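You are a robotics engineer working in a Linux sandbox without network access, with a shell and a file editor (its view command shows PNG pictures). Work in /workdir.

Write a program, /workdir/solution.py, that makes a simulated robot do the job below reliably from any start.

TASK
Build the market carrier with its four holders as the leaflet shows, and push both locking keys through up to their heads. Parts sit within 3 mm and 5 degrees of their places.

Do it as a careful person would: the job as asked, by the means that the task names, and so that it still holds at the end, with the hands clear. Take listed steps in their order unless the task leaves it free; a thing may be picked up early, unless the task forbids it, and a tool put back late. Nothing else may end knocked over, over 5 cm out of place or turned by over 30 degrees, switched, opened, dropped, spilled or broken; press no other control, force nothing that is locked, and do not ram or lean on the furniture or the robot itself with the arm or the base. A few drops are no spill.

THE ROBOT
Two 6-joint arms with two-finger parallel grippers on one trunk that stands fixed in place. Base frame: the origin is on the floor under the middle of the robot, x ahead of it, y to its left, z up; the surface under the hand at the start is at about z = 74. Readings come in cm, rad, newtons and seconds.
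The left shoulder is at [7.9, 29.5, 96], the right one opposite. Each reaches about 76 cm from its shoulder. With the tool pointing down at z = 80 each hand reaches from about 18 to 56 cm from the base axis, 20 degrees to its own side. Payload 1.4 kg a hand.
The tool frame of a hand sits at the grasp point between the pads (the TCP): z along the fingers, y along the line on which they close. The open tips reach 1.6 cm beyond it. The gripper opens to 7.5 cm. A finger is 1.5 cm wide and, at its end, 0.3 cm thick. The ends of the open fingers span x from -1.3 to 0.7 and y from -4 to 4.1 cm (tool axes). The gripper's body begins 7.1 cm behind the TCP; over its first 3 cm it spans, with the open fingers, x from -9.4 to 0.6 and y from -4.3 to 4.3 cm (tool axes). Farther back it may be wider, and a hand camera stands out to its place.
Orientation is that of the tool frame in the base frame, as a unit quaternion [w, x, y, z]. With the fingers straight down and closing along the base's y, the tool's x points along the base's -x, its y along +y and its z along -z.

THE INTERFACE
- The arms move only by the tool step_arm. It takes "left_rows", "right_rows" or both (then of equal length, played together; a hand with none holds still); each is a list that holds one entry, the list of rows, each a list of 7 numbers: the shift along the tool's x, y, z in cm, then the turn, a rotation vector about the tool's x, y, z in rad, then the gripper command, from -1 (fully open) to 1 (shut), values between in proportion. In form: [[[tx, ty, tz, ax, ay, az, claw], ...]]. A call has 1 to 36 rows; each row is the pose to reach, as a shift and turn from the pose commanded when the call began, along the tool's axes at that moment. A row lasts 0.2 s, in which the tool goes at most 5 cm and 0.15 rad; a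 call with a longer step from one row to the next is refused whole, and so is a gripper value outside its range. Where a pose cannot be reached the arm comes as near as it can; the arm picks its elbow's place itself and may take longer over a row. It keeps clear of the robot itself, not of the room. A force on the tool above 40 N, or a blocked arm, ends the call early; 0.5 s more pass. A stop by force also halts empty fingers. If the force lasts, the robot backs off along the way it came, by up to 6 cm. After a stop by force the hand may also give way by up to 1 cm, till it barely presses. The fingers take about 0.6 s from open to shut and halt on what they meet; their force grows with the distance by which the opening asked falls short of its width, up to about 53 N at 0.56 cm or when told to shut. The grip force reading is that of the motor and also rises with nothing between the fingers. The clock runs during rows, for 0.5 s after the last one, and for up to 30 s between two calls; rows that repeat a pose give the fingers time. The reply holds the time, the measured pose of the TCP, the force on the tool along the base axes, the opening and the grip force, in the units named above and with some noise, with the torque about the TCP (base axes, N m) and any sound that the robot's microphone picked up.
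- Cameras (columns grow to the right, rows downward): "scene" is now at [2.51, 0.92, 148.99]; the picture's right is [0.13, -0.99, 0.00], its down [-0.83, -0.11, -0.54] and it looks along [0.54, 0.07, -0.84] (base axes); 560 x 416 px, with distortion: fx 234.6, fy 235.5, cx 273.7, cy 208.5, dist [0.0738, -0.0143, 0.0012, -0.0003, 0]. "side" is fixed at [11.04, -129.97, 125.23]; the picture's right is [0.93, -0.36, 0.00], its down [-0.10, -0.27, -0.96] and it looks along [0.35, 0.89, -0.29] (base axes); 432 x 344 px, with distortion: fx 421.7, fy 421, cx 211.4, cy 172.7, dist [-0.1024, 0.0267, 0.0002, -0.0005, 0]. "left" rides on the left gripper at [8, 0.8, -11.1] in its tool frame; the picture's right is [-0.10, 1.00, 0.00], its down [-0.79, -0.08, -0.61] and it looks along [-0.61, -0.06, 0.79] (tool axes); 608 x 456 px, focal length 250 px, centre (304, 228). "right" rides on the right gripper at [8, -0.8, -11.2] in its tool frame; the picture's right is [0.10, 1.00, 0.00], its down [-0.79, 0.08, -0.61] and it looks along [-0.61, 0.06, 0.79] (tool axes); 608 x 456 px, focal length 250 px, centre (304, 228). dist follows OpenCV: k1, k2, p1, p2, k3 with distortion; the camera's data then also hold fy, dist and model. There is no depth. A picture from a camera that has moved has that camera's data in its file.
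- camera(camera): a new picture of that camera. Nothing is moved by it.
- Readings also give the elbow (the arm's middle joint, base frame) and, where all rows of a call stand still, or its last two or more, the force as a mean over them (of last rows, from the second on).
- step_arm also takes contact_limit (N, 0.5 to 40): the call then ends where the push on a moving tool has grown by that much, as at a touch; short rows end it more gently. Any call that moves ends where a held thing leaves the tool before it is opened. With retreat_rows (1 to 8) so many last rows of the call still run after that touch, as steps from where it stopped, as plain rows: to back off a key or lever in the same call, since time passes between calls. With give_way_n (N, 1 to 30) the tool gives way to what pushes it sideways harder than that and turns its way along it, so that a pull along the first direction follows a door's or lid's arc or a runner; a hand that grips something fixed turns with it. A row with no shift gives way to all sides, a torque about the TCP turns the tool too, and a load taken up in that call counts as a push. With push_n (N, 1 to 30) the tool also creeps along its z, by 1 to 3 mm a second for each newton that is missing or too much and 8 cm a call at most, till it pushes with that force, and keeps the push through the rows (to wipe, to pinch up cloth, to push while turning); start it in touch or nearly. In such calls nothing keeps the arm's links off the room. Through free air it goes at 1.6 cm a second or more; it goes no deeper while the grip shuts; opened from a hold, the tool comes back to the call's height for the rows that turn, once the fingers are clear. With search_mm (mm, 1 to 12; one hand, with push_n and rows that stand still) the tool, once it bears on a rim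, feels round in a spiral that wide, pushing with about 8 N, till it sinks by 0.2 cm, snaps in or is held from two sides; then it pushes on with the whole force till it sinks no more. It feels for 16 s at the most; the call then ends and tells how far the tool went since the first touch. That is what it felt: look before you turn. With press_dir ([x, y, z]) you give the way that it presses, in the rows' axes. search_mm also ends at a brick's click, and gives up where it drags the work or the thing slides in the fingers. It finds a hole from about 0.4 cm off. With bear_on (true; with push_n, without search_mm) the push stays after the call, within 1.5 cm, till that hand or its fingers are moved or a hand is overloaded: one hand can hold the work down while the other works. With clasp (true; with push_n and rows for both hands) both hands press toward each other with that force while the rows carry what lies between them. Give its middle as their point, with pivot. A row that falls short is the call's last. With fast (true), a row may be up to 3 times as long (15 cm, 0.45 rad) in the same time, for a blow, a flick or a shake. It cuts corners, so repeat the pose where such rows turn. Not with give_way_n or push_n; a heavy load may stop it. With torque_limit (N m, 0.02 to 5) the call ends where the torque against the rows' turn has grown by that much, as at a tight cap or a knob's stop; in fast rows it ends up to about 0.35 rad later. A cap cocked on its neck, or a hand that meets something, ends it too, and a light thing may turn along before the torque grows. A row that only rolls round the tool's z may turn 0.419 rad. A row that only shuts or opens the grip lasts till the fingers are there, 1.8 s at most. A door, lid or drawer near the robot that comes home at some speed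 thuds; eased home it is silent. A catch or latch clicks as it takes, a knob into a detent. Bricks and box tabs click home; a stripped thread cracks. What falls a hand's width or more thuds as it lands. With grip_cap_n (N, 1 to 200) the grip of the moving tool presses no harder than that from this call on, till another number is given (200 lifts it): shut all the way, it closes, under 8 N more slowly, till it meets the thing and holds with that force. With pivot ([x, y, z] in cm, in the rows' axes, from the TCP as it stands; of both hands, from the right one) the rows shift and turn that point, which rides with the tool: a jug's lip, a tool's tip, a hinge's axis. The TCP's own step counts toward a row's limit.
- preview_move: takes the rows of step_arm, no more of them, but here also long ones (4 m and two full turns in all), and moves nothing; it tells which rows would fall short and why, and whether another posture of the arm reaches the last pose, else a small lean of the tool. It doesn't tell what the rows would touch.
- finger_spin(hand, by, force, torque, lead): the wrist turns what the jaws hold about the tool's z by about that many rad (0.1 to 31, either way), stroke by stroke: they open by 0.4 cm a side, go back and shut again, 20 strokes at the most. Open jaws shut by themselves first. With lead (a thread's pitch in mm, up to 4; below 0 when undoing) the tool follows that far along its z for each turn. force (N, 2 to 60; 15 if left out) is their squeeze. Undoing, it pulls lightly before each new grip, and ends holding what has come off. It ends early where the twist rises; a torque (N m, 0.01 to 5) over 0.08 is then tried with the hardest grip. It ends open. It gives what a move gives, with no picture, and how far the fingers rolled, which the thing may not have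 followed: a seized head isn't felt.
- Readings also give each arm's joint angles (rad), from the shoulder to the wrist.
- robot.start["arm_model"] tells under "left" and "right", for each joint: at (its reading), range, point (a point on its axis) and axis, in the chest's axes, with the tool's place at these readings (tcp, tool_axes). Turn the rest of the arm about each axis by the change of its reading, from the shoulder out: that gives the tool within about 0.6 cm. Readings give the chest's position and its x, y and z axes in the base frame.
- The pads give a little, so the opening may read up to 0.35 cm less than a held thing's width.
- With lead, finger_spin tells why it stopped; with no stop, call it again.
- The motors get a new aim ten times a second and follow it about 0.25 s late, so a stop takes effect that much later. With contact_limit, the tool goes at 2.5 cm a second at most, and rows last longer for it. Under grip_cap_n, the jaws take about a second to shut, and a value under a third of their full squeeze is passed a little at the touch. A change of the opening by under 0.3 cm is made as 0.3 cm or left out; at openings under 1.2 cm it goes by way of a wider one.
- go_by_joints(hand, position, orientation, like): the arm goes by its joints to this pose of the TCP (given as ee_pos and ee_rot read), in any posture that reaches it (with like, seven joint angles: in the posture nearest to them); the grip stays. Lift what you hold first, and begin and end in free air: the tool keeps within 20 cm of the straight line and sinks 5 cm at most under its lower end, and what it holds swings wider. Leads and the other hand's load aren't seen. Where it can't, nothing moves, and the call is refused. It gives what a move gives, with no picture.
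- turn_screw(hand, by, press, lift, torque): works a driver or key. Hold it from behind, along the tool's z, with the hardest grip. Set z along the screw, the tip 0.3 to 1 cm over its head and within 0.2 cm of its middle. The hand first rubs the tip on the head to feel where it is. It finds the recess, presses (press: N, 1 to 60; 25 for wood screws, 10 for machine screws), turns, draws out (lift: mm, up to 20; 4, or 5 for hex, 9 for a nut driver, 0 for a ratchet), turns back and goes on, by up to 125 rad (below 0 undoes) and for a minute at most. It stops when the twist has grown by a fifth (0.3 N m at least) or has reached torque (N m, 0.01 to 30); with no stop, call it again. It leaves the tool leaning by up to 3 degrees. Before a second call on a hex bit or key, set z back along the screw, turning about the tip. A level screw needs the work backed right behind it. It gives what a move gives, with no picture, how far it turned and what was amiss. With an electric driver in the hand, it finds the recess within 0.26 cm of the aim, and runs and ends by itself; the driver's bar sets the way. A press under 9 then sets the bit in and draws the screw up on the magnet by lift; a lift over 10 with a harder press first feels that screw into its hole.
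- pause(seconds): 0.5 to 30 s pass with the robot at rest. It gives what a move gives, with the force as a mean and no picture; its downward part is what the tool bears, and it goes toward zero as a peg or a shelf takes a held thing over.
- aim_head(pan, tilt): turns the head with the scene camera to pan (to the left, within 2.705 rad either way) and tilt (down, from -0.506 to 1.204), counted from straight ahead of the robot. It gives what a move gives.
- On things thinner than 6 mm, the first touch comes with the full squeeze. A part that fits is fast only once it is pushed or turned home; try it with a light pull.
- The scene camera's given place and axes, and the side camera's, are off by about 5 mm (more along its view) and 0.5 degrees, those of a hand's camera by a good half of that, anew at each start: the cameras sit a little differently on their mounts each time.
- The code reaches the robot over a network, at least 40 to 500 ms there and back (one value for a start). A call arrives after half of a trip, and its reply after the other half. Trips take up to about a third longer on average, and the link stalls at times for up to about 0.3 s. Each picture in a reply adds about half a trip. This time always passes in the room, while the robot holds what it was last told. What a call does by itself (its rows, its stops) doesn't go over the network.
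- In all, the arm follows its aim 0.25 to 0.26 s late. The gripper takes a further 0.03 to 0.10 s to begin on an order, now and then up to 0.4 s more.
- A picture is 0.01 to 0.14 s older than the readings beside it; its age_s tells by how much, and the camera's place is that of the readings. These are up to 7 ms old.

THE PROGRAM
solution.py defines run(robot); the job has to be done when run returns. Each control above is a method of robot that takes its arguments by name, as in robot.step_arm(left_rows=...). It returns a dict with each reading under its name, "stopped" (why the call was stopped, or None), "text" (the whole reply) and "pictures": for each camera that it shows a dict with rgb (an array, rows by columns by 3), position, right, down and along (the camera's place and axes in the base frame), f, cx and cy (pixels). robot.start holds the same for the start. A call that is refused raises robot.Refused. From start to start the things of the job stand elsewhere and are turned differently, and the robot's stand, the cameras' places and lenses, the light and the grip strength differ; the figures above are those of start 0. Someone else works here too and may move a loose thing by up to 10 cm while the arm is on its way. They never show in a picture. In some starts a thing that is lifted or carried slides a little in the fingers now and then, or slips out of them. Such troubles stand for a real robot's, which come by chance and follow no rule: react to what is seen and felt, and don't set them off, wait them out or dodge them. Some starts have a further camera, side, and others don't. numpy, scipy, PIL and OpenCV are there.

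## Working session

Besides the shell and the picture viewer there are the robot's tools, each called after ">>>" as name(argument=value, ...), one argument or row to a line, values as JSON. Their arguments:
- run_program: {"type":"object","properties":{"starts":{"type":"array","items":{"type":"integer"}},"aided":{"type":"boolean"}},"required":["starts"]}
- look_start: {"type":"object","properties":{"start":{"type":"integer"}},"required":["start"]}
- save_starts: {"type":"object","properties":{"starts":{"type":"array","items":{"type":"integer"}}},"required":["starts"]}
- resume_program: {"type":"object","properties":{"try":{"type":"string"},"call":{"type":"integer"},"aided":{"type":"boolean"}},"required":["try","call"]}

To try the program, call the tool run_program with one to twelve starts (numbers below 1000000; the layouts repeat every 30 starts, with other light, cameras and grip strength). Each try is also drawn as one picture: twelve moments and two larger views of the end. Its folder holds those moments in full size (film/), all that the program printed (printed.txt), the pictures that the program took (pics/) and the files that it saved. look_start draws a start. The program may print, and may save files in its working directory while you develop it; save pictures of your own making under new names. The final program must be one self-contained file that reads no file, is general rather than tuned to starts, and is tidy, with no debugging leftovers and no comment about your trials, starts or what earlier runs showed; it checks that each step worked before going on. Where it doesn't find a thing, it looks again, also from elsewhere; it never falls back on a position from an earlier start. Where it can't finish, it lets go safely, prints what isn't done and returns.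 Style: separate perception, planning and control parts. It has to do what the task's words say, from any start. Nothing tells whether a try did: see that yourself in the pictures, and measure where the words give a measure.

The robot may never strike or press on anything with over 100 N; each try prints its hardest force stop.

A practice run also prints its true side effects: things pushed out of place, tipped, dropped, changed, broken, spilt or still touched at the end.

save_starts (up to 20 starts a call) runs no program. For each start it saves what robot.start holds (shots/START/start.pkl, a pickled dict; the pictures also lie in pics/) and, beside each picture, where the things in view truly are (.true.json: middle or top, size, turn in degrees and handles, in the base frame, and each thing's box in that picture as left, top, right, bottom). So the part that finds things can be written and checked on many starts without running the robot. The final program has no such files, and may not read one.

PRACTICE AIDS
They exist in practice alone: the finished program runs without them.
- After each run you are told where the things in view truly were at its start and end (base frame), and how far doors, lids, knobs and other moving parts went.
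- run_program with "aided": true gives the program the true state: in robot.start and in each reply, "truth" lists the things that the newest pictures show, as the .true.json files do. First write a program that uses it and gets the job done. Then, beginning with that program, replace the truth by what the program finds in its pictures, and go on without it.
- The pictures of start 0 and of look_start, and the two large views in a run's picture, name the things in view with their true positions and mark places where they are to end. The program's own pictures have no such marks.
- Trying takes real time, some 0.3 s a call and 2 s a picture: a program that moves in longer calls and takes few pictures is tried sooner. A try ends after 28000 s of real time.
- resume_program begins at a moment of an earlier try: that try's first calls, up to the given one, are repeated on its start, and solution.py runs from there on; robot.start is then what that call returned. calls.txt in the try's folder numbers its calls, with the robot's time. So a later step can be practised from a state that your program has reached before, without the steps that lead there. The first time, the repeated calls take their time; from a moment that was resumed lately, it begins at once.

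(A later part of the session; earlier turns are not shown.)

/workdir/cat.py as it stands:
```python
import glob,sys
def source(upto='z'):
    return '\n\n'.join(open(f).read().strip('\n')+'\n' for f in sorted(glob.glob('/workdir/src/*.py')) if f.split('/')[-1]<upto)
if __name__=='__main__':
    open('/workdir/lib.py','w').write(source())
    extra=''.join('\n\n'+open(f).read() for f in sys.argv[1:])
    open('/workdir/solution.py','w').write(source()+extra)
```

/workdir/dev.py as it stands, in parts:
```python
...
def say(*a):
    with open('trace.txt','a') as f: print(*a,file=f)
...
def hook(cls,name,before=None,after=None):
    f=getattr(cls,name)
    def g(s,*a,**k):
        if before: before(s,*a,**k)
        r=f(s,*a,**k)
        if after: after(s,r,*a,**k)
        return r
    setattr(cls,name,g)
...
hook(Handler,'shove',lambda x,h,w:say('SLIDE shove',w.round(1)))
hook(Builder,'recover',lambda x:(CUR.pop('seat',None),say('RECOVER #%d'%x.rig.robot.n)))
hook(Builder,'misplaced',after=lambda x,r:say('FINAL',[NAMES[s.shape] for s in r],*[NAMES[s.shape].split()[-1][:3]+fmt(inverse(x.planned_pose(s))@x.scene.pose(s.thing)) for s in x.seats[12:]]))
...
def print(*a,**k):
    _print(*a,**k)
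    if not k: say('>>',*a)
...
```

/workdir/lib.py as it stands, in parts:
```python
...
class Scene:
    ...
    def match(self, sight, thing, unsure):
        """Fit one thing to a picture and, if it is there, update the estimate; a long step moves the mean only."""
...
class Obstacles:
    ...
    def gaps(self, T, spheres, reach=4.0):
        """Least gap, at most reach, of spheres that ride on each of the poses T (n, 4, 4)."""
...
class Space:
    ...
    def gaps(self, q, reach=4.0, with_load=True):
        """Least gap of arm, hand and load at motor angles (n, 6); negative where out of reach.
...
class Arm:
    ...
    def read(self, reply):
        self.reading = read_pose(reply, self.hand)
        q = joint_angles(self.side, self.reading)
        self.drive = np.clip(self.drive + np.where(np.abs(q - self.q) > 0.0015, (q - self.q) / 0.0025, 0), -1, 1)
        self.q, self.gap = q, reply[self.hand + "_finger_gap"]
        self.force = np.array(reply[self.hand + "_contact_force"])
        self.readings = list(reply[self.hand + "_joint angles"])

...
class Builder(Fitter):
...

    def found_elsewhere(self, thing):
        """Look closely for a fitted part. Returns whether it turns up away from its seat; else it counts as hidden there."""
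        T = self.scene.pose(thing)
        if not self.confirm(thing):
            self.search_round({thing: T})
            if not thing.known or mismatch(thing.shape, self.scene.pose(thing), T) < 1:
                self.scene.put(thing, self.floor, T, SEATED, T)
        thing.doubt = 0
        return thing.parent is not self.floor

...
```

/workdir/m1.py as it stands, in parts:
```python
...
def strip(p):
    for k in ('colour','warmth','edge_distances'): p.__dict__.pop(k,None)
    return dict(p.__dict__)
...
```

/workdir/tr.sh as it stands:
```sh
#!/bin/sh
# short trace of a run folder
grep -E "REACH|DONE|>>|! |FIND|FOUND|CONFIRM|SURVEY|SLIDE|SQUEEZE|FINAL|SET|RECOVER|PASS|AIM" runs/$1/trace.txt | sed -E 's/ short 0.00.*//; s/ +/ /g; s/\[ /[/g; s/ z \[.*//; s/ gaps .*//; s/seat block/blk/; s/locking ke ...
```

```bash
cd /workdir && python3 - <<'EOF'
s=open('dev.py').read()
if 'found_elsewhere' not in s:
    s=s.replace("hook(Builder,'recover'","hook(Builder,'found_elsewhere',lambda x,t:say('FIND doubt #%d'%x.rig.robot.n,t.name),lambda x,r,t:say('  FOUND elsewhere',r))\nhook(Builder,'recover'")
open('dev.py','w').write(s)
EOF
python3 lint.py && python3 cat.py dev.py && python3 -c "import solution"
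```

```text
undefined set() set() unused set() long lines 0
```

>>> run_program(
  starts=[127,128,129,130,131,132,133,134,135,136,137,138],
  aided=true,
)

```text
start 127: the program ran to its end; ended at 687 s after 366 calls; force stops 0; side effects: cr block3 on the floor; picture: runs/047_start127/film.png
truly, at the start (base frame, cm): carrier floor middle [56.0, 1.5, 74.9], turned -90.0 degrees; long divider middle [54.8, -19.3, 77.4], turned 0.0 degrees; long divider middle [54.8, -23.5, 77.4], turned 0.0 degrees; long divider middle [54.8, -27.7, 77.4], turned 0.0 degrees; cross divider middle [54.8, -31.9, 77.0], turned 0.0 degrees; carrier upright middle [55.8, -45.9, 74.7], turned 99.0 degrees; locking key middle [34.9, 9.7, 74.9], turned 167.0 degrees; carrier upright middle [73.8, -42.6, 74.7], turned 121.0 degrees; locking key middle [33.3, -6.3, 74.9], turned 145.0 degrees; handle bar middle [40.6, 1.5, 74.8], turned -90.0 degrees; stall card middle [39.9, -25.6, 77.9], turned -90.0 degrees; seat block middle [57.9, 47.0, 75.6], turned 139.0 degrees; market holder middle [46.2, 48.5, 81.9], turned 106.0 degrees; seat block middle [38.5, 32.2, 75.6], turned 144.0 degrees; market holder middle [52.1, 34.9, 81.9], turned 175.0 degrees; seat block middle [34.3, 42.5, 75.6], turned -152.0 degrees
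truly, at the end (base frame, cm): carrier floor middle [46.2, -0.4, 74.9], turned -92.0 degrees; long divider middle [54.8, -19.3, 77.4], turned 0.0 degrees; long divider middle [54.8, -23.5, 77.4], turned 0.0 degrees; long divider middle [54.8, -27.7, 77.4], turned 0.0 degrees; cross divider middle [54.8, -31.9, 77.0], turned 0.0 degrees; carrier upright middle [55.8, -45.9, 74.7], turned 99.0 degrees; locking key middle [40.1, -48.4, 74.9], turned 88.0 degrees; carrier upright middle [73.8, -42.6, 74.7], turned 121.0 degrees; locking key middle [33.1, -18.0, 74.9], turned 131.0 degrees; handle bar middle [33.0, -38.4, 74.8], turned 92.0 degrees; stall card middle [39.9, -25.6, 77.9], turned -90.0 degrees; seat block middle [41.0, -5.8, 76.4], turned -92.0 degrees; market holder middle [37.0, 47.8, 81.9], turned 90.0 degrees; seat block middle [51.0, -6.3, 76.4], turned 88.0 degrees; market holder middle [52.1, 34.9, 81.9], turned 175.0 degrees; seat block middle [51.4, 4.9, 76.4], turned -93.0 degrees
Mishap: the left arm was stopped
Mishap: no way to take the seat block
Mishap: no way to take the seat block
Mishap: no way to take the seat block
Mishap: no way to take the seat block
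Mishap: no way to take the seat block
Mishap: no way to take the seat block
Mishap: no way to take the seat block
Mishap: no way to take the seat block
Mishap: no way to take the seat block
Not finished: no way to take the seat block. Still to be fitted: seat block, long divider, long divider, long divider, cross divider, holder, holder, holder, holder, upright, upright, handle bar, locking key, locking key, stall card.
calls 366 t 660.2

start 128: the program ran to its end; ended at 1541 s after 915 calls; force stops 0; side effects: none; picture: runs/047_start128/film.png
truly, at the start (base frame, cm): carrier floor middle [52.9, 0.5, 74.9], turned -89.0 degrees; long divider middle [49.6, -18.2, 77.4], turned -1.0 degrees; long divider middle [49.5, -22.4, 77.4], turned -1.0 degrees; long divider middle [49.4, -26.6, 77.4], turned -1.0 degrees; cross divider middle [49.3, -30.9, 77.0], turned -1.0 degrees; carrier upright middle [63.7, -33.9, 85.3], turned 168.0 degrees; locking key middle [28.9, 22.8, 74.9], turned 112.0 degrees; carrier upright middle [37.8, -29.2, 78.6], turned 92.0 degrees; locking key middle [30.2, -7.1, 74.9], turned -122.0 degrees; handle bar middle [37.0, 1.2, 74.8], turned -84.0 degrees; stall card middle [34.6, -24.0, 77.9], turned -92.0 degrees; seat block middle [36.7, 23.0, 75.6], turned 77.0 degrees; market holder middle [50.1, 40.9, 81.9], turned 28.0 degrees; seat block middle [36.0, 48.7, 75.6], turned 8.0 degrees; market holder middle [46.1, 24.5, 81.9], turned 3.0 degrees; seat block middle [36.2, 36.1, 75.6], turned 20.0 degrees
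truly, at the end (base frame, cm): carrier floor middle [46.8, -0.1, 74.9], turned -92.0 degrees; long divider middle [56.2, -0.3, 77.4], turned 88.0 degrees; long divider middle [46.7, -0.1, 77.4], turned 88.0 degrees; long divider middle [37.3, 0.2, 77.4], turned 88.0 degrees; cross divider middle [46.7, -0.1, 77.8], turned -2.0 degrees; carrier upright middle [46.4, -11.9, 85.8], turned -92.0 degrees; locking key middle [47.1, 11.4, 96.1], turned 88.0 degrees; carrier upright middle [47.1, 11.7, 85.8], turned 88.0 degrees; locking key middle [46.4, -11.6, 96.2], turned -92.0 degrees; handle bar middle [46.8, -0.1, 94.4], turned -91.0 degrees; stall card middle [46.8, 0.0, 96.7], turned -91.0 degrees; seat block middle [41.9, 5.6, 76.4], turned 88.0 degrees; market holder middle [51.5, -5.9, 83.7], turned -2.0 degrees; seat block middle [51.9, 5.3, 76.4], turned -92.0 degrees; market holder middle [51.8, 5.2, 83.7], turned -2.0 degrees; seat block middle [41.6, -5.6, 76.4], turned -92.0 degrees
calls 915 t 1541.1

start 129: the program ran to its end; ended at 1700 s after 943 calls; force stops 0; side effects: none; picture: runs/047_start129/film.png
truly, at the start (base frame, cm): carrier floor middle [51.9, 8.0, 74.9], turned -87.0 degrees; long divider middle [51.4, -13.5, 77.4], turned -4.0 degrees; long divider middle [51.0, -17.7, 77.4], turned -4.0 degrees; long divider middle [50.7, -21.9, 77.4], turned -4.0 degrees; cross divider middle [50.4, -26.1, 77.0], turned -4.0 degrees; carrier upright middle [31.4, -30.4, 85.3], turned -16.0 degrees; locking key middle [30.4, 11.8, 74.9], turned 51.0 degrees; carrier upright middle [42.2, -38.6, 85.3], turned -131.0 degrees; locking key middle [28.6, 3.0, 74.9], turned 170.0 degrees; handle bar middle [36.3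, 6.4, 74.8], turned -92.0 degrees; stall card middle [36.1, -18.7, 77.9], turned -94.0 degrees; seat block middle [38.0, 30.5, 75.6], turned 9.0 degrees; market holder middle [46.3, 41.2, 81.9], turned 1.0 degrees; seat block middle [33.7, 44.6, 75.6], turned -8.0 degrees; market holder middle [47.1, 29.2, 81.9], turned 1.0 degrees; seat block middle [42.9, 52.9, 75.6], turned -136.0 degrees
truly, at the end (base frame, cm): carrier floor middle [45.9, 6.5, 74.9], turned -87.0 degrees; long divider middle [55.4, 6.9, 77.4], turned -87.0 degrees; long divider middle [46.0, 6.5, 77.4], turned 93.0 degrees; long divider middle [36.6, 6.0, 77.4], turned 93.0 degrees; cross divider middle [46.0, 6.5, 77.8], turned 3.0 degrees; carrier upright middle [45.4, 18.3, 85.8], turned 93.0 degrees; locking key middle [45.4, 18.0, 96.1], turned 93.0 degrees; carrier upright middle [46.5, -5.3, 85.8], turned -87.0 degrees; locking key middle [46.5, -5.0, 96.2], turned -87.0 degrees; handle bar middle [46.0, 6.6, 94.4], turned -87.0 degrees; stall card middle [46.0, 6.5, 96.7], turned -87.0 degrees; seat block middle [40.6, 11.8, 76.4], turned -87.0 degrees; market holder middle [51.0, 1.3, 83.7], turned 2.0 degrees; seat block middle [51.2, 1.1, 76.4], turned -87.0 degrees; market holder middle [50.5, 12.4, 83.7], turned 3.0 degrees; seat block middle [41.2, 0.7, 76.4], turned 93.0 degrees
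calls 943 t 1699.5

start 130: the program ran to its end; ended at 1975 s after 1011 calls; force stops 0; side effects: none; picture: runs/047_start130/film.png
truly, at the start (base frame, cm): carrier floor middle [53.5, 4.4, 74.9], turned 93.0 degrees; long divider middle [49.2, -14.2, 77.4], turned -1.0 degrees; long divider middle [49.1, -18.4, 77.4], turned -1.0 degrees; long divider middle [49.1, -22.6, 77.4], turned -1.0 degrees; cross divider middle [49.0, -26.8, 77.0], turned -1.0 degrees; carrier upright middle [27.4, -22.0, 85.3], turned -146.0 degrees; locking key middle [31.9, 31.7, 74.9], turned -107.0 degrees; carrier upright middle [51.8, -41.8, 85.3], turned -26.0 degrees; locking key middle [37.8, -7.8, 74.9], turned 125.0 degrees; handle bar middle [30.7, 4.4, 74.8], turned -83.0 degrees; stall card middle [34.3, -20.2, 77.9], turned -91.0 degrees; seat block middle [29.5, 43.8, 75.6], turned 37.0 degrees; market holder middle [45.6, 41.4, 81.9], turned -4.0 degrees; seat block middle [68.6, 33.8, 75.6], turned -101.0 degrees; market holder middle [42.2, 28.8, 81.9], turned 1.0 degrees; seat block middle [37.9, 54.4, 75.6], turned 60.0 degrees
truly, at the end (base frame, cm): carrier floor middle [47.3, 4.4, 74.9], turned 93.0 degrees; long divider middle [56.7, 5.0, 77.4], turned -86.0 degrees; long divider middle [47.3, 4.4, 77.4], turned 94.0 degrees; long divider middle [37.9, 3.8, 77.4], turned 94.0 degrees; cross divider middle [47.2, 4.4, 77.8], turned 4.0 degrees; carrier upright middle [46.6, 16.2, 85.8], turned -87.0 degrees; locking key middle [46.6, 15.9, 96.2], turned 93.0 degrees; carrier upright middle [48.0, -7.4, 85.8], turned 93.0 degrees; locking key middle [48.0, -7.1, 96.2], turned -87.0 degrees; handle bar middle [47.3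, 4.4, 94.4], turned -87.0 degrees; stall card middle [34.1, -20.2, 77.9], turned -91.0 degrees; seat block middle [52.6, -0.9, 76.4], turned 94.0 degrees; market holder middle [42.6, -1.4, 83.7], turned 3.0 degrees; seat block middle [42.6, -1.5, 76.4], turned -87.0 degrees; market holder middle [51.8, 10.4, 83.7], turned 4.0 degrees; seat block middle [51.9, 10.3, 76.4], turned 93.0 degrees
Mishap: a thing was not where it had been
Mishap: the stall card can't be seen in the fingers
Mishap: no way to take the stall card
Mishap: no way to take the stall card
Mishap: no way to take the stall card
Mishap: no way to take the stall card
Mishap: no way to take the stall card
Mishap: no way to take the stall card
Mishap: no way to take the stall card
Mishap: no way to take the stall card
Not finished: no way to take the stall card. Still to be fitted: stall card.
calls 1011 t 1886.2

start 131: the program ran to its end; ended at 1222 s after 724 calls; force stops 0; side effects: cr upright0 on the floor; picture: runs/047_start131/film.png
truly, at the start (base frame, cm): carrier floor middle [57.2, -6.4, 74.9], turned -90.0 degrees; long divider middle [54.8, -24.3, 77.4], turned 0.0 degrees; long divider middle [54.8, -28.5, 77.4], turned 0.0 degrees; long divider middle [54.8, -32.7, 77.4], turned 0.0 degrees; cross divider middle [54.8, -36.9, 77.0], turned 0.0 degrees; carrier upright middle [34.9, -32.8, 85.3], turned 151.0 degrees; locking key middle [34.5, 5.6, 74.9], turned -158.0 degrees; carrier upright middle [69.8, -33.5, 85.3], turned 166.0 degrees; locking key middle [41.0, 15.2, 74.9], turned -78.0 degrees; handle bar middle [41.2, -3.7, 74.8], turned -92.0 degrees; stall card middle [40.0, -30.6, 77.9], turned -90.0 degrees; seat block middle [39.3,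 31.0, 75.6], turned 42.0 degrees; market holder middle [51.7, 31.9, 81.9], turned 0.0 degrees; seat block middle [63.5, 44.3, 75.6], turned -101.0 degrees; market holder middle [53.0, 14.6, 81.9], turned -2.0 degrees; seat block middle [43.6, 22.5, 75.6], turned -22.0 degrees
truly, at the end (base frame, cm): carrier floor middle [46.6, -7.1, 74.9], turned -93.0 degrees; long divider middle [37.2, -6.6, 77.4], turned 87.0 degrees; long divider middle [56.0, -7.6, 77.4], turned 88.0 degrees; long divider middle [46.6, -7.1, 77.4], turned 87.0 degrees; cross divider middle [46.6, -7.1, 77.8], turned -3.0 degrees; carrier upright middle [30.8, -63.9, 0.7], turned -101.0 degrees; locking key middle [33.4, 22.0, 74.9], turned 159.0 degrees; carrier upright middle [47.1, 4.7, 85.9], turned -92.0 degrees; locking key middle [41.0, 15.2, 74.9], turned -78.0 degrees; handle bar middle [32.8, -41.5, 74.8], turned 88.0 degrees; stall card middle [39.9, -30.6, 77.9], turned -90.0 degrees; seat block middle [51.8, -1.7, 76.4], turned 87.0 degrees; market holder middle [51.7, -1.5, 83.7], turned -3.0 degrees; seat block middle [41.8, -1.3, 76.4], turned -93.0 degrees; market holder middle [51.1, -12.9, 83.7], turned -3.0 degrees; seat block middle [41.3, -12.4, 76.4], turned -93.0 degrees
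Mishap: no way to take the upright
Mishap: no way to take the upright
Mishap: no way to take the upright
Mishap: no way to take the upright
Mishap: no way to take the upright
Mishap: no way to take the upright
Mishap: no way to take the upright
Mishap: no way to take the upright
Mishap: no way to take the upright
Not finished: no way to take the upright. Still to be fitted: upright, handle bar, locking key, locking key, stall card.
calls 724 t 1211.8

start 132: the program ran to its end; ended at 1471 s after 854 calls; force stops 0; side effects: none; picture: runs/047_start132/film.png
truly, at the start (base frame, cm): carrier floor middle [46.0, 5.8, 74.9], turned -90.0 degrees; long divider middle [43.4, -12.0, 77.4], turned 0.0 degrees; long divider middle [43.4, -16.2, 77.4], turned 0.0 degrees; long divider middle [43.4, -20.4, 77.4], turned 0.0 degrees; cross divider middle [43.5, -24.6, 77.0], turned 0.0 degrees; carrier upright middle [36.4, -37.9, 85.3], turned -81.0 degrees; locking key middle [27.1, 42.3, 74.9], turned 162.0 degrees; carrier upright middle [58.2, -38.4, 85.3], turned -146.0 degrees; locking key middle [23.0, -12.4, 74.9], turned -53.0 degrees; handle bar middle [30.6, 6.5, 74.8], turned -90.0 degrees; stall card middle [28.6, -18.4, 77.9], turned -90.0 degrees; seat block middle [31.2, 54.1, 75.6], turned 29.0 degrees; market holder middle [39.0, 40.9, 81.9], turned 6.0 degrees; seat block middle [23.9, 22.7, 75.6], turned -121.0 degrees; market holder middle [41.7, 29.1, 81.9], turned 0.0 degrees; seat block middle [49.1, 47.0, 75.6], turned 119.0 degrees
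truly, at the end (base frame, cm): carrier floor middle [46.0, 5.7, 74.9], turned -90.0 degrees; long divider middle [55.4, 5.8, 77.4], turned -90.0 degrees; long divider middle [46.1, 5.7, 77.4], turned 90.0 degrees; long divider middle [36.7, 5.7, 77.4], turned 90.0 degrees; cross divider middle [46.0, 5.7, 77.8], turned 0.0 degrees; carrier upright middle [46.1, -6.0, 85.8], turned 90.0 degrees; locking key middle [46.0, 17.2, 96.1], turned 90.0 degrees; carrier upright middle [46.0, 17.6, 85.8], turned -90.0 degrees; locking key middle [46.0, -5.7, 96.2], turned -90.0 degrees; handle bar middle [46.0, 5.8, 94.4], turned 90.0 degrees; stall card middle [46.0, 5.8, 96.7], turned -89.0 degrees; seat block middle [51.0, 0.2, 76.4], turned -90.0 degrees; market holder middle [51.0, 0.3, 83.7], turned 0.0 degrees; seat block middle [41.1, 0.2, 76.4], turned 90.0 degrees; market holder middle [50.8, 11.5, 83.7], turned 0.0 degrees; seat block middle [51.0, 11.4, 76.4], turned 90.0 degrees
calls 854 t 1470.5

start 133: the program ran to its end; ended at 2820 s after 1378 calls; force stops 0; side effects: none; picture: runs/047_start133/film.png
truly, at the start (base frame, cm): carrier floor middle [51.2, 1.5, 74.9], turned -92.0 degrees; long divider middle [45.1, -19.5, 77.4], turned -5.0 degrees; long divider middle [44.7, -23.7, 77.4], turned -5.0 degrees; long divider middle [44.3, -27.8, 77.4], turned -5.0 degrees; cross divider middle [43.9, -32.0, 77.0], turned -5.0 degrees; carrier upright middle [64.4, -41.2, 85.3], turned -46.0 degrees; locking key middle [29.2, -8.7, 74.9], turned -150.0 degrees; carrier upright middle [45.0, -45.2, 85.3], turned -27.0 degrees; locking key middle [29.9, 0.1, 74.9], turned 32.0 degrees; handle bar middle [35.6, 1.5, 74.8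], turned -90.0 degrees; stall card middle [29.7, -24.4, 77.9], turned -95.0 degrees; seat block middle [30.0, 20.0, 75.6], turned -177.0 degrees; market holder middle [46.6, 37.4, 81.9], turned -112.0 degrees; seat block middle [36.1, 49.4, 75.6], turned 119.0 degrees; market holder middle [45.7, 22.7, 81.9], turned -108.0 degrees; seat block middle [34.3, 37.7, 75.6], turned -154.0 degrees
truly, at the end (base frame, cm): carrier floor middle [46.3, 0.3, 74.9], turned -95.0 degrees; long divider middle [55.7, -0.6, 77.4], turned 85.0 degrees; long divider middle [46.3, 0.3, 77.4], turned 85.0 degrees; long divider middle [37.0, 1.2, 77.4], turned 85.0 degrees; cross divider middle [46.3, 0.3, 77.8], turned -5.0 degrees; carrier upright middle [47.4, 12.1, 85.8], turned -95.0 degrees; locking key middle [45.3, -11.1, 96.2], turned -95.0 degrees; carrier upright middle [45.2, -11.4, 85.8], turned 85.0 degrees; locking key middle [47.3, 11.8, 96.1], turned 85.0 degrees; handle bar middle [46.3, 0.4, 94.4], turned -95.0 degrees; stall card middle [46.2, 0.4, 96.7], turned -95.0 degrees; seat block middle [50.8, -5.7, 76.4], turned 85.0 degrees; market holder middle [50.6, -5.8, 83.7], turned 174.0 degrees; seat block middle [51.8, 5.4, 76.4], turned 85.0 degrees; market holder middle [40.8, -4.6, 83.7], turned 175.0 degrees; seat block middle [41.8, 6.3, 76.4], turned 85.0 degrees
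Mishap: a thing was not where it had been
Mishap: a locking key can't be found
calls 1378 t 2819.6

start 134: the program ran to its end; ended at 1647 s after 1014 calls; force stops 0; side effects: none; picture: runs/047_start134/film.png
truly, at the start (base frame, cm): carrier floor middle [56.5, -3.0, 74.9], turned -97.0 degrees; long divider middle [54.8, -24.3, 77.4], turned 0.0 degrees; long divider middle [54.8, -28.5, 77.4], turned 0.0 degrees; long divider middle [54.8, -32.7, 77.4], turned 0.0 degrees; cross divider middle [54.8, -36.9, 77.0], turned 0.0 degrees; carrier upright middle [36.0, -20.2, 85.3], turned 171.0 degrees; locking key middle [35.1, -9.6, 74.9], turned 46.0 degrees; carrier upright middle [69.4, -45.1, 85.3], turned -129.0 degrees; locking key middle [34.0, -28.2, 74.9], turned 67.0 degrees; handle bar middle [40.8, -3.7, 74.8], turned -90.0 degrees; stall card middle [40.0, -30.6, 77.9], turned -90.0 degrees; seat block middle [43.0, 17.9, 75.6], turned 9.0 degrees; market holder middle [53.6, 33.2, 81.9], turned 86.0 degrees; seat block middle [40.0, 25.8, 75.6], turned -111.0 degrees; market holder middle [51.7, 19.1, 81.9], turned 0.0 degrees; seat block middle [37.5, 36.5, 75.6], turned 47.0 degrees
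truly, at the end (base frame, cm): carrier floor middle [45.7, -1.5, 74.9], turned -96.0 degrees; long divider middle [36.4, -0.4, 77.4], turned 84.0 degrees; long divider middle [45.7, -1.5, 77.4], turned 83.0 degrees; long divider middle [55.0, -2.6, 77.4], turned 83.0 degrees; cross divider middle [45.7, -1.5, 77.8], turned -6.0 degrees; carrier upright middle [47.0, 10.2, 85.8], turned 84.0 degrees; locking key middle [46.9, 9.9, 96.2], turned 84.0 degrees; carrier upright middle [44.3, -13.2, 85.8], turned -96.0 degrees; locking key middle [44.4, -12.9, 96.2], turned -96.0 degrees; handle bar middle [45.6, -1.5, 94.4], turned -96.0 degrees; stall card middle [45.6, -1.5, 96.7], turned -96.0 degrees; seat block middle [40.0, -6.5, 76.4], turned -97.0 degrees; market holder middle [51.1, 3.5, 83.7], turned -6.0 degrees; seat block middle [51.2, 3.5, 76.4], turned -97.0 degrees; market holder middle [49.8, -7.8, 83.7], turned -7.0 degrees; market holder middle [39.9, -6.5, 83.7], turned -6.0 degrees
Mishap: the stall card was not where it had been
calls 1014 t 1647.0

start 135: the program ran to its end; ended at 1132 s after 670 calls; force stops 0; side effects: cr upright0 is still touched; picture: runs/047_start135/film.png
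truly, at the start (base frame, cm): carrier floor middle [50.0, 2.4, 74.9], turned -89.0 degrees; long divider middle [43.3, -22.4, 77.4], turned 2.0 degrees; long divider middle [43.5, -26.6, 77.4], turned 2.0 degrees; long divider middle [43.6, -30.8, 77.4], turned 2.0 degrees; cross divider middle [43.7, -35.0, 77.0], turned 2.0 degrees; carrier upright middle [28.4, -13.1, 85.3], turned -35.0 degrees; locking key middle [28.8, 18.9, 74.9], turned 112.0 degrees; carrier upright middle [65.6, -33.3, 85.3], turned -20.0 degrees; locking key middle [28.7, -5.1, 74.9], turned 75.0 degrees; handle bar middle [34.8, 1.4, 74.8], turned -87.0 degrees; stall card middle [28.7, -29.2, 77.9], turned -88.0 degrees; seat block middle [34.7, 27.4, 75.6], turned -89.0 degrees; market holder middle [48.0, 37.1, 81.9], turned 4.0 degrees; seat block middle [35.4, 50.0, 75.6], turned -87.0 degrees; market holder middle [47.2, 24.5, 81.9], turned -18.0 degrees; seat block middle [46.2, 49.2, 75.6], turned 111.0 degrees
truly, at the end (base frame, cm): carrier floor middle [46.3, 0.7, 74.9], turned -92.0 degrees; long divider middle [55.7, 0.4, 77.4], turned 88.0 degrees; long divider middle [36.9, 0.9, 77.4], turned 88.0 degrees; long divider middle [46.3, 0.6, 77.4], turned 88.0 degrees; cross divider middle [46.3, 0.6, 77.8], turned -2.0 degrees; carrier upright middle [36.1, 29.3, 105.0], turned -1.0 degrees; locking key middle [28.8, 18.9, 74.9], turned 112.0 degrees; carrier upright middle [65.6, -33.3, 85.3], turned -20.0 degrees; locking key middle [28.7, -5.1, 74.9], turned 75.0 degrees; handle bar middle [36.3, -49.1, 74.8], turned -176.0 degrees; stall card middle [28.7, -29.2, 77.9], turned -88.0 degrees; seat block middle [41.4, 6.4, 76.4], turned -91.0 degrees; market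 holder middle [51.0, -5.1, 83.7], turned -2.0 degrees; seat block middle [41.2, -4.8, 76.4], turned 88.0 degrees; market holder middle [51.3, 6.1, 83.7], turned -2.0 degrees; seat block middle [51.4, 6.1, 76.4], turned 88.0 degrees
Mishap: a thing was not where it had been
Mishap: a long divider stands askew
Mishap: the left arm was stopped
Mishap: there is no place to put the upright down
Mishap: there is no place to put the upright down
Mishap: there is no place to put the upright down
Mishap: there is no place to put the upright down
Mishap: there is no place to put the upright down
Mishap: there is no place to put the upright down
Mishap: there is no place to put the upright down
Mishap: there is no place to put the upright down
Not finished: there is no place to put the upright down. Still to be fitted: upright, upright, handle bar, locking key, locking key, stall card.
calls 670 t 1131.5

start 136: the program ran to its end; ended at 1984 s after 1108 calls; force stops 0; side effects: none; picture: runs/047_start136/film.png
truly, at the start (base frame, cm): carrier floor middle [50.8, 5.8, 74.9], turned -90.0 degrees; long divider middle [43.4, -15.8, 77.4], turned 6.0 degrees; long divider middle [43.9, -20.0, 77.4], turned 6.0 degrees; long divider middle [44.3, -24.2, 77.4], turned 6.0 degrees; cross divider middle [44.8, -28.3, 77.0], turned 6.0 degrees; carrier upright middle [66.3, -3.7, 74.7], turned -62.0 degrees; locking key middle [36.3, 34.0, 74.9], turned 1.0 degrees; carrier upright middle [67.2, -21.3, 85.3], turned -36.0 degrees; locking key middle [29.0, 24.5, 74.9], turned -23.0 degrees; handle bar middle [33.8, 6.6, 74.8], turned -82.0 degrees; stall card middle [29.3, -23.7, 77.9], turned -84.0 degrees; seat block middle [38.6, 28.6, 75.6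], turned 94.0 degrees; market holder middle [51.3, 42.4, 81.9], turned -8.0 degrees; seat block middle [39.3, 40.0, 75.6], turned -91.0 degrees; market holder middle [48.0, 27.3, 81.9], turned 2.0 degrees; seat block middle [33.0, 50.8, 75.6], turned 128.0 degrees
truly, at the end (base frame, cm): carrier floor middle [46.1, 4.5, 74.9], turned -89.0 degrees; long divider middle [55.5, 4.7, 77.4], turned -89.0 degrees; long divider middle [46.1, 4.6, 77.4], turned 91.0 degrees; long divider middle [36.7, 4.5, 77.4], turned 91.0 degrees; cross divider middle [46.1, 4.6, 77.8], turned 1.0 degrees; carrier upright middle [46.3, -7.3, 85.8], turned -89.0 degrees; locking key middle [45.9, 16.0, 96.2], turned 91.0 degrees; carrier upright middle [46.0, 16.3, 85.8], turned -89.0 degrees; locking key middle [46.2, -7.0, 96.1], turned -89.0 degrees; handle bar middle [46.1, 4.5, 94.4], turned -89.0 degrees; stall card middle [46.1, 4.5, 96.7], turned -90.0 degrees; seat block middle [41.0, 10.1, 76.4], turned 90.0 degrees; market holder middle [51.1, -0.8, 83.7], turned 1.0 degrees; seat block middle [41.2, -1.1, 76.4], turned -89.0 degrees; market holder middle [50.9, 10.2, 83.7], turned 1.0 degrees; seat block middle [51.0, 10.2, 76.4], turned 91.0 degrees
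Mishap: no clear path for the left arm
calls 1108 t 1983.8

start 137: the program ran to its end; ended at 1930 s after 1141 calls; force stops 0; side effects: cr card is still touched; picture: runs/047_start137/film.png
truly, at the start (base frame, cm): carrier floor middle [55.4, -3.0, 74.9], turned -91.0 degrees; long divider middle [54.7, -22.7, 77.4], turned 2.0 degrees; long divider middle [54.8, -26.9, 77.4], turned 2.0 degrees; long divider middle [54.9, -31.1, 77.4], turned 2.0 degrees; cross divider middle [55.1, -35.3, 77.0], turned 2.0 degrees; carrier upright middle [70.4, -38.3, 85.3], turned -173.0 degrees; locking key middle [34.1, 0.0, 74.9], turned 136.0 degrees; carrier upright middle [46.5, -48.5, 85.3], turned -96.0 degrees; locking key middle [33.9, -11.8, 74.9], turned 2.0 degrees; handle bar middle [40.8, -1.7, 74.8], turned -90.0 degrees; stall card middle [40.0, -29.4, 77.9], turned -88.0 degrees; seat block middle [46.3, 46.1, 75.6], turned 66.0 degrees; market holder middle [51.6, 33.5, 81.9], turned 18.0 degrees; seat block middle [38.6, 18.6, 75.6], turned -133.0 degrees; market holder middle [49.6, 18.5, 81.9], turned 177.0 degrees; market holder middle [62.3, 20.7, 81.9], turned -11.0 degrees
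truly, at the end (base frame, cm): carrier floor middle [46.5, -2.5, 74.9], turned -94.0 degrees; long divider middle [55.9, -3.0, 77.4], turned 86.0 degrees; long divider middle [37.1, -1.8, 77.4], turned 86.0 degrees; long divider middle [46.5, -2.4, 77.4], turned 86.0 degrees; cross divider middle [46.5, -2.4, 77.8], turned -4.0 degrees; carrier upright middle [45.7, -14.2, 85.8], turned -95.0 degrees; locking key middle [45.7, -13.9, 96.2], turned -95.0 degrees; carrier upright middle [47.4, 9.3, 85.8], turned -94.0 degrees; locking key middle [47.3, 9.0, 96.2], turned 86.0 degrees; handle bar middle [46.5, -2.4, 94.4], turned -94.0 degrees; stall card middle [36.7, -29.8, 113.5], turned 179.0 degrees; seat block middle [41.2, -7.7, 76.4], turned -94.0 degrees; market holder middle [51.0, -8.2, 83.7], turned -4.0 degrees; seat block middle [51.1, -8.4, 76.4], turned -94.0 degrees; market holder middle [51.7, 2.9, 83.7], turned 176.0 degrees; seat block middle [41.9, 3.5, 76.4], turned -94.0 degrees
Mishap: a long divider stands askew
Mishap: the stall card was not where it had been
Mishap: the stall card can't be seen in the fingers
Mishap: no way to take the stall card
Mishap: no way to take the stall card
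Mishap: no way to take the stall card
Mishap: no way to take the stall card
Mishap: no way to take the stall card
Mishap: no way to take the stall card
Mishap: no way to take the stall card
Not finished: no way to take the stall card. Still to be fitted: stall card.
calls 1141 t 1919.5

start 138: the simulator could not run this start; take another
```

```bash
cd /workdir; grep -c "FIND doubt" runs/047_start1*/trace.txt | tr '\n' ' '; echo; for s in 130 137; do echo "== $s"; n=$(grep -n "REACH.*stall card" runs/047_start$s/trace.txt | head -1 | cut -d: -f1); sed -n "$n,\$p" runs/047_start$s/trace.txt | cut -c1-140 | head -48; done
```

```text
runs/047_start127/trace.txt:0 runs/047_start128/trace.txt:0 runs/047_start129/trace.txt:0 runs/047_start130/trace.txt:0 runs/047_start131/trace.txt:0 runs/047_start132/trace.txt:0 runs/047_start133/trace.txt:0 runs/047_start134/trace.txt:0 runs/047_start135/trace.txt:0 runs/047_start136/trace.txt:0 runs/047_start137/trace.txt:0 
== 130
REACH #963 t1793 stall card [ 34.1 -19.3  78.6] left c1.55 w0.2 [0.  0.  2.8] z [ 0.  -0.7 -0.7]
    o423s - fl 44/50 #965
    o424l 18/21 fl - #967
    o425s - fl 26/27 #968
    o426l 19/24 fl - #970
    o427s - fl - #971
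    at [-15.8 10.5 0.3|1.1 -3.8 -0.7]
    o428l 20/36 fl - #978
    held [-0.0 -0.0 0.0|0.3 0.1 -0.5] gap 0.0
  INSERT [ 0.   0.  20.2] z [ 0.  -0.7 -0.7]
    o429l MISS fl - !car #980 [64.4 -9.4 62.0|13.1 16.2 -2.2] sway[0.1 0.7 0.3] 
    o430s - fl 43/50 #981 [64.4 -9.4 62.0|13.1 16.2 -2.2] sway[0.1 0.7 0.3] 
    o431l MISS fl - !car #982 [64.4 -9.4 62.0|13.1 16.2 -2.2] sway[0.1 0.6 0.4] 
    o432s - fl 42/50 #983 [64.4 -9.4 61.9|13.1 16.2 -2.2] sway[0.1 0.6 0.4] 
>> Mishap: the stall card can't be seen in the fingers
RECOVER #983
    o433l MISS fl - !car #984
FIND #985 stall card [46.7 -2.  97.9]
    o434s - fl 43/50 #986
    o435r - fl 47/53 #989
    o436r - fl 52/58 #991
    o437r - fl 36/38 #993
    o438r - fl 28/29 #996
  CONFIRM? stall card [ 56.4 -12.3  76.5] up [0. 0. 1.]
    o439r 14/19 fl 97/115 #998
    o440r - fl 89/116 #1000
    o441r - fl 110/158 #1002
  CONFIRMED True
  FOUND [ 56.3 -13.   74. ] up1.0
    o442s - fl 44/49 #1004
>> Mishap: no way to take the stall card
RECOVER #1004
    o443s - fl 44/49 #1005
>> Mishap: no way to take the stall card
RECOVER #1005
    o444s - fl 43/49 #1006
>> Mishap: no way to take the stall card
RECOVER #1006
    o445s - fl 44/49 #1007
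>> Mishap: no way to take the stall card
RECOVER #1007
    o446s - fl 44/49 #1008
>> Mishap: no way to take the stall card
RECOVER #1008
    o447s - fl 43/49 #1009
>> Mishap: no way to take the stall card
RECOVER #1009
    o448s - fl 44/49 #1010
== 137
REACH #1068 t1768 stall card [ 39.5 -30.4  78.7] right c2.16 w0.2 [0.  0.  2.8] z [ 0.   0.5 -0.9]
    o447s - fl 56/61 #1070
    o448r 32/41 fl 52/86 #1072
    o449s - fl 55/61 #1073
    o450r MISS fl 41/56 !car #1075
    o451s - fl 55/61 #1076
FIND #1076 stall card [ 39.7 -29.8  75.4]
    o452s - fl 55/61 #1077
  AIM #1079 right [ 35. -30. 118.]
    o453l 31/33 fl 58/71 #1081
  FOUND [ 39.6 -29.8  75.4] up1.0
>> Mishap: the stall card was not where it had been
RECOVER #1081
    o454s - fl 55/61 #1083
REACH #1083 t1798 stall card [ 39.5 -30.4  78.8] right c2.17 w0.2 [0.  0.  2.8] z [ 0.   0.5 -0.9]
    o455s - fl 55/61 #1084
    o456r 27/36 fl 50/86 #1086
    o457s - fl 55/61 #1087
    o458r 17/27 fl 45/60 #1089
    o459s - fl 54/60 #1090
    at [1.3 -1.5 0.7|-2.9 -0.1 1.6]
    o460r MISS fl 55/75 !car #1095
    o461r MISS fl 54/75 !car #1096
>> Mishap: the stall card can't be seen in the fingers
RECOVER #1096
    o462r MISS fl 51/73 !car #1097
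FIND #1098 stall card [ 39.8 -29.8  76.4]
    o463s - fl 54/60 #1099
    o464r - fl 57/73 #1101
    o465r - fl - #1103
    o466r - fl 110/167 !hol #1105
    o467r - fl 50/84 !hol #1107
  CONFIRM? stall card [ 64.3 -32.5  78.8] up [ 0.77 -0.64  0.02]
    o468r MISS fl 81/133 !car #1109
    o469r MISS fl 56/68 !car #1111
    o470r 24/30 fl 80/122 #1113
    o471r MISS fl 82/132 !car #1115
  CONFIRMED False
  CONFIRM? stall card [ 64.9 -59.2  76.5] up [0. 0. 1.]
    o472r 13/27 fl - #1117
    o473r MISS fl - !car #1119
    o474r MISS fl 81/111 !car* #1121
    o475r - fl - #1124
  CONFIRMED False
  CONFIRM? stall card [73.5  6.7 76.7] up [ 0.27 -0.62 -0.74]
    o476l 18/19 fl 142/157 #1127
    o477l 34/48 fl 93/126 #1129
    o478l 11/21 fl 30/32 #1131
```

```bash
cd /workdir && cat > mont.py <<'EOF'
import sys,cv2,numpy as np
out=sys.argv[1]; cols=int(sys.argv[2]); w=int(sys.argv[3]); ims=[]
for f in sys.argv[4:]:
    im=cv2.imread(f); im=cv2.resize(im,(w,int(w*0.75)),interpolation=cv2.INTER_AREA); cv2.putText(im,f[-16:],(4,14),0,.45,(0,255,255),1); ims.append(im)
while len(ims)%cols: ims.append(ims[0]*0)
cv2.imwrite(out,np.vstack([np.hstack(ims[i:i+cols]) for i in range(0,len(ims),cols)]))
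EOF
python3 mont.py m1.png 3 608 runs/047_start130/o{424,426,428}.jpg runs/047_start137/o{450,458,460}.jpg
```

```text
(no output)
```

View /workdir/m1.png

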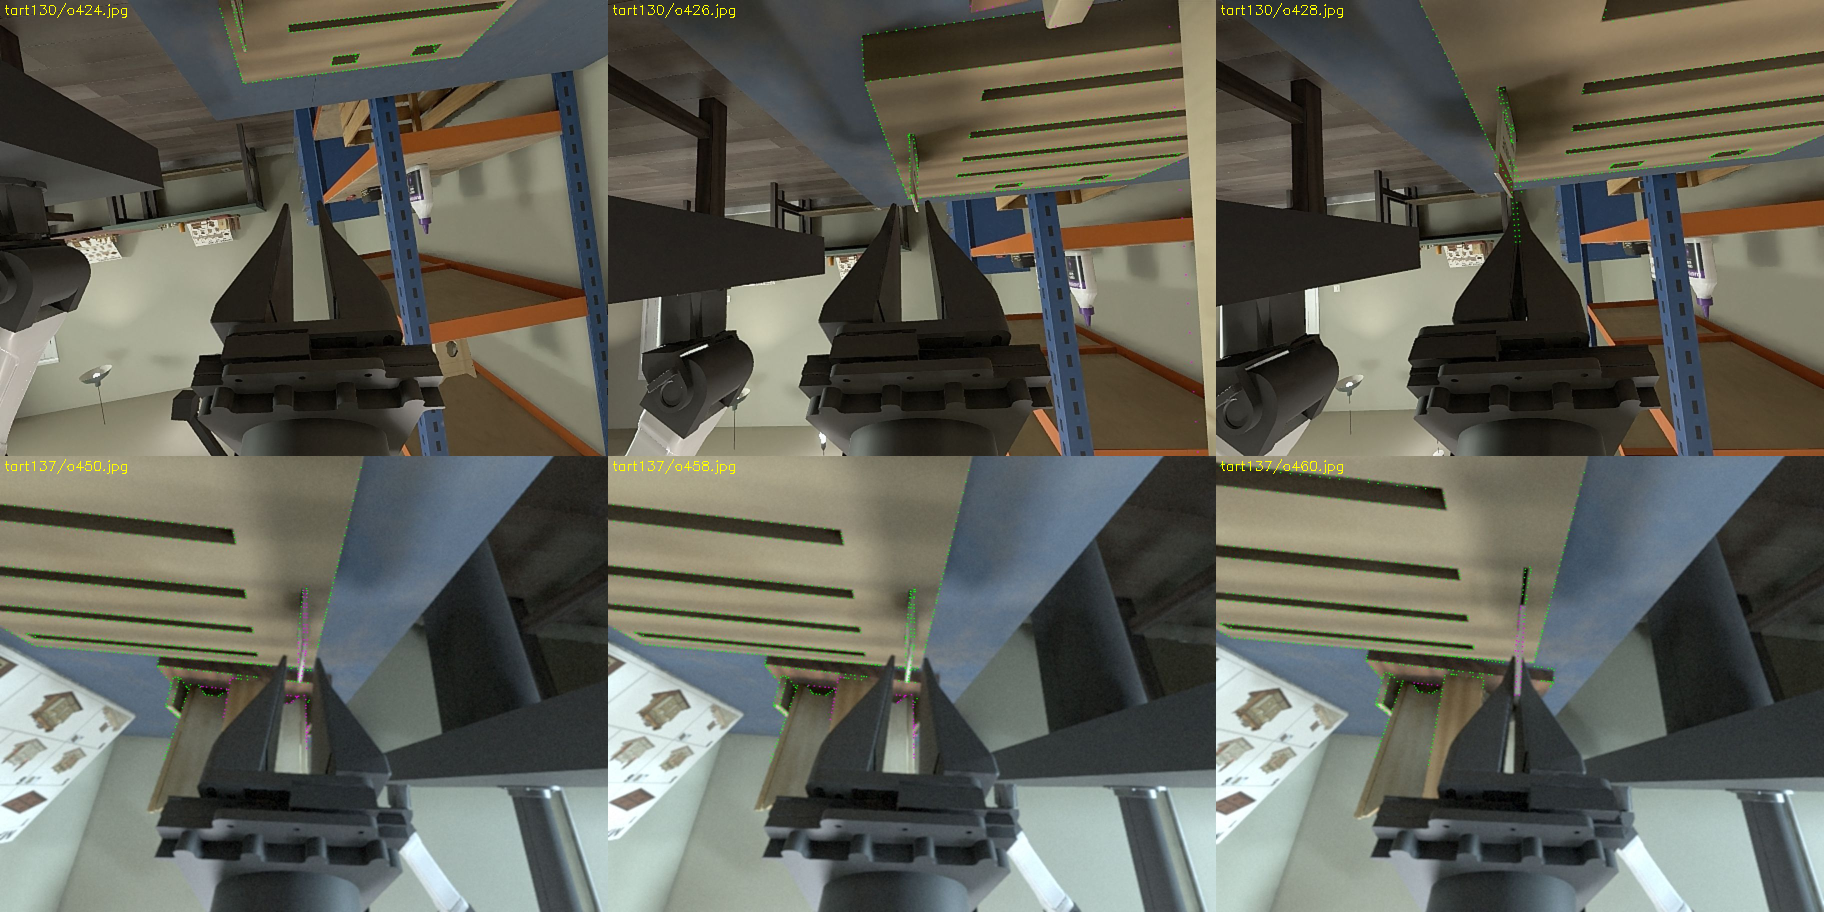

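```bash
cd /workdir && for s in 127 131 135; do echo "== $s"; ./tr.sh 047_start$s 150 | cut -c1-190 | awk '!seen[$0]++' | grep -v "^RECOVER" | tail -22; done
```

```text
== 127
#82 key [36.2 8.5 76.8] right c0.84 w1.9 [-1. 0. 2.2] SET [40.2 -49.3 74. ] up1
#113 key [34.2 -7.8 76.8] right c0.88 w1.9 [-1. 0. 2.1] SET [33.3 -18.5 74. ] up1
SLIDE [45. -0.5 74. ]
#139 carrier floor [47.4 -4.9 76.7] right c0.38 w4.3 [-5.6 8.7 2. ]
#156 blk [38.2 31.4 76.8] left c1.84 w5.3 [0. 0. 2.4] ok1
#193 blk [35.3 23.8 77. ] left c1.74 w5.3 [0. 0. 2.4]
 ! 210 stopped in row 8 (left hand): the held thing left the tool; the commanded pose is now the measured one {'heard': 'thud, thud, thud, thud', 'sto
>> Mishap: the left arm was stopped
FIND #212 blk [38.8 22.7 73.7]
 AIM #215 left [36. 20. 97.]
 CONFIRM? blk [72.7 -9.2 76.6] up [1. 0. 0.]
 AIM #225 right [67. -8. 99.]
 CONFIRMED True
 FOUND [72.9 -9.9 76.6] up0.0
 AIM #235 right [35. -30. 116.]
#236 blk [34.2 42.8 77.2] left c3.12 w5.3 [0. 0. 2.4] ok1
#271 holder [46.8 44.8 87.7] left c0.50 w0.7 [0. 3.5 13.2] SET [37.2 47.6 74. ] up1
#297 blk [57.6 46.6 76.6] left c4.93 w5.3 [0. 0. 2.1] SET [34.1 23.4 74. ] up1
#322 blk [33.9 22.9 77. ] left c1.57 w4.4 [0. 0. 2.4] ok1
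>> Mishap: no way to take the blk
>> Not finished: no way to take the blk. Still to be fitted: seat block, long, long divider, long divider, cross divider, holder, holder, holder, hold
>> calls 366 t 660.2
== 131
#193 blk [43. 23.2 76.8] left c1.75 w4.4 [0. 0. 2.4] ok1
#230 blk [62.8 45. 76.5] left c2.76 w5.3 [0. 0. 2.1] SET [37. 45.1 74. ] up1
#258 blk [36.9 44.6 77. ] left c1.60 w5.3 [0. 0. 2.4] ok1
#301 long [49.4 -28.3 79.3] right c2.28 w0.8 [-5. 0. 3.7] ok1
#340 long [52.8 -32.5 79.3] right c0.71 w0.8 [-1.6 0. 3.7] ok1
#383 long [52.8 -24.1 79.2] right c0.67 w0.8 [-1.6 0. 3.7] ok1
#422 cross [51.8 -36.7 78.6] right c0.95 w0.7 [2.6 0. 3. ] ok1
#460 holder [49.6 16. 87.4] right c1.41 w0.7 [1.8 3.5 13.2]
 AIM #486 right [48. -11. 92.] ok1
#498 holder [51.7 36.7 87.6] left c0.58 w0.7 [4.2 -0.7 13.2] ok1
#534 holder [64.3 23.2 87.6] left c0.71 w0.7 [4.2 -0.7 13.2] ok1
#571 holder [74.6 38.1 82.4] left c3.75 w3.1 [-2.6 3.2 8.4]
#597 holder [62.9 43.4 82.4] left c3.56 w3.1 [2.6 3.2 8.4]
#618 holder [56.8 42.9 82.4] left c3.60 w3.1 [2.6 3.2 8.4]
 AIM #633 left [38. 2. 97.] ok1
#654 upright [69.3 -33.1 89.2] right c0.42 w4.6 [0. 0. 15.]
 PASS [44.3 1.8 108.7] w4.6 c4.6 [0. 0. 9.]
 AIM #671 right [48. -2. 107.]
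 AIM #675 right [41. 1. 110.] ok1
>> Mishap: no way to take the upright
>> Not finished: no way to take the upright. Still to be fitted: upright, handle bar, key, locking key, stall card.
>> calls 724 t 1211.8
== 135
 CONFIRMED True [36.3, -49.1, 74.8] -176.0 0 [74.0, 75.6]
 FOUND [36.1 -49.1 74. ] up1.0
>> Mishap: a thing was not where it had been
#270 long [40.8 -22.5 79. ] right c1.72 w0.8 [-1.6 0. 3.7] ok1
>> Mishap: a long stands askew
#312 long [54.9 1.4 79. ] right c2.17 w0.8 [1.6 0. 3.7] ok1
#350 long [41.2 -30.9 79.2] right c0.76 w0.8 [-1.6 0. 3.7] ok1
#389 long [44.2 -26.6 79.2] right c0.69 w0.8 [1.6 0. 3.7] ok1
#424 cross [40.3 -35.1 78.5] right c1.02 w0.7 [2.6 0. 3. ] ok1
#464 holder [47.4 41.6 87.6] left c0.66 w0.7 [4.2 -0.7 13.2]
 AIM #480 left [55. 5. 100.] ok1
#510 holder [48.2 28.7 87.6] left c0.55 w0.7 [4.2 -0.7 13.2] ok1
#547 holder [59.4 29.2 87.6] left c0.56 w0.7 [4.2 -0.7 13.2] ok1
#593 holder [68.9 39.1 82.4] left c3.66 w3.1 [2.6 3.2 8.4]
#615 holder [67.1 39.8 87.6] left c1.32 w0.7 [4.2 -0.7 13.2] ok1
#654 upright [27.5 -12.7 92.1] left c0.98 w4.6 [0. 0. 17.8]
 ! 667 stopped in row 7 (left hand): the held thing left the tool; the commanded pose is now the measured one {'stopped in row 7 (left hand)': 'the he
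>> Mishap: the left arm was stopped
>> Mishap: there is no place to put the upright down
>> Not finished: there is no place to put the upright down. Still to be fitted: upright, upright, handle bar, key, locking key, stall card.
 AIM #670 left [35. 30. 116.]
>> calls 670 t 1131.5
```

```bash
cd /workdir && python3 - <<'EOF'
import glob,re,numpy as np
ats=[];gaps=[]
for f in sorted(glob.glob('runs/0[34]*/trace.txt')):
    name=None
    for l in open(f):
        if l.startswith('REACH'): name=l
        m=re.match(r'    at \[(.*)\|(.*)\]',l)
        if m and name:
            v=np.array(m[1].split(),float); ats.append((np.linalg.norm(v),f[5:18],v,m[2],name.strip()[:90]))
        m=re.match(r'    held .* gap (.*)',l)
        if m and name and 'card' in name: gaps.append(float(m[1]))
print(len(ats),np.percentile([a[0] for a in ats],[50,90,99]))
for a in sorted(ats,key=lambda a:-a[0])[:10]: print(a[1:])
print(np.unique(gaps,return_counts=True))
EOF
```

```text
1512 [1.20623203 1.88626548 4.23188661]
('047_start130/', array([-15.8,  10.5,   0.3]), '1.1 -3.8 -0.7', 'REACH #963 t1793 stall card [ 34.1 -19.3  78.6] left c1.55 w0.2 [0.  0.  2.8] z [ 0.  -0.7')
('033_start42/t', array([-1.7, 14.2,  9.9]), '-2.7 -0.6 3.2', 'REACH #765 t1352 holder [43.  34.1 81.5] left c4.06 w7.0 [2.8 0.  6.5] z [ 0.  -0.4 -0.9]')
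('032_start34/t', array([  0.5, -10.7,   2.5]), '0.6 0.3 0.4', 'REACH #796 t1510 holder [79.5 36.5 76.3] left c6.14 w0.0 [-5.1  2.8  2. ] z [ 0.9  0.1 -0.')
('036_start46/t', array([3. , 8.3, 2.2]), '-1.1 0.2 0.2', 'REACH #95 t221 upright [68.  -7.5 77.1] right c1.59 w0.0 [-2.  -2.7  8.7] z [ 0.5  0.4 -0.')
('044_start118/', array([8.4, 1. , 0.2]), '-0.1 1.0 0.1', 'REACH #73 t203 seat block [27.8 48.5 77.2] left c1.73 w5.3 [0.  0.  2.4] z [ 0.2  0.2 -1. ')
('033_start32/t', array([ 3.5, -4.8,  0.8]), '1.3 0.7 0.3', 'REACH #344 t614 locking key [18.2  9.7 76. ] right c5.45 w4.8 [0.4 0.3 0.9] z [-0.3 -0.  -')
('034_start47/t', array([ 3.3, -3.7, -3.3]), '0.6 0.1 0.2', 'REACH #229 t413 seat block [46.1 45.3 77. ] left c2.27 w4.4 [0.  0.  2.4] z [ 0.2  0.5 -0.')
('032_start33/t', array([-2. , -5.1, -1. ]), '-6.3 -1.8 3.6', 'REACH #689 t1399 long divider [ 56.3 -20.1  79.2] right c3.33 w0.8 [7.  0.  3.7] z [ 0.5 -')
('032_start30/t', array([ 3.4, -3.7, -1.7]), '0.3 0.0 0.4', 'REACH #333 t701 seat block [45.4 46.  77. ] left c2.07 w5.3 [0.  0.  2.4] z [ 0.2  0.5 -0.')
('047_start137/', array([-4.4,  2. , -1.5]), '0.2 -0.3 0.2', 'REACH #290 t516 seat block [63.7 38.2 76.5] left c5.51 w4.4 [0.  0.  2.1] z [ 0.5 -0.5 -0.')
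(array([0.  , 0.08, 0.09, 0.1 , 0.11, 0.12]), array([ 1,  1,  5, 20,  7,  8]))
```

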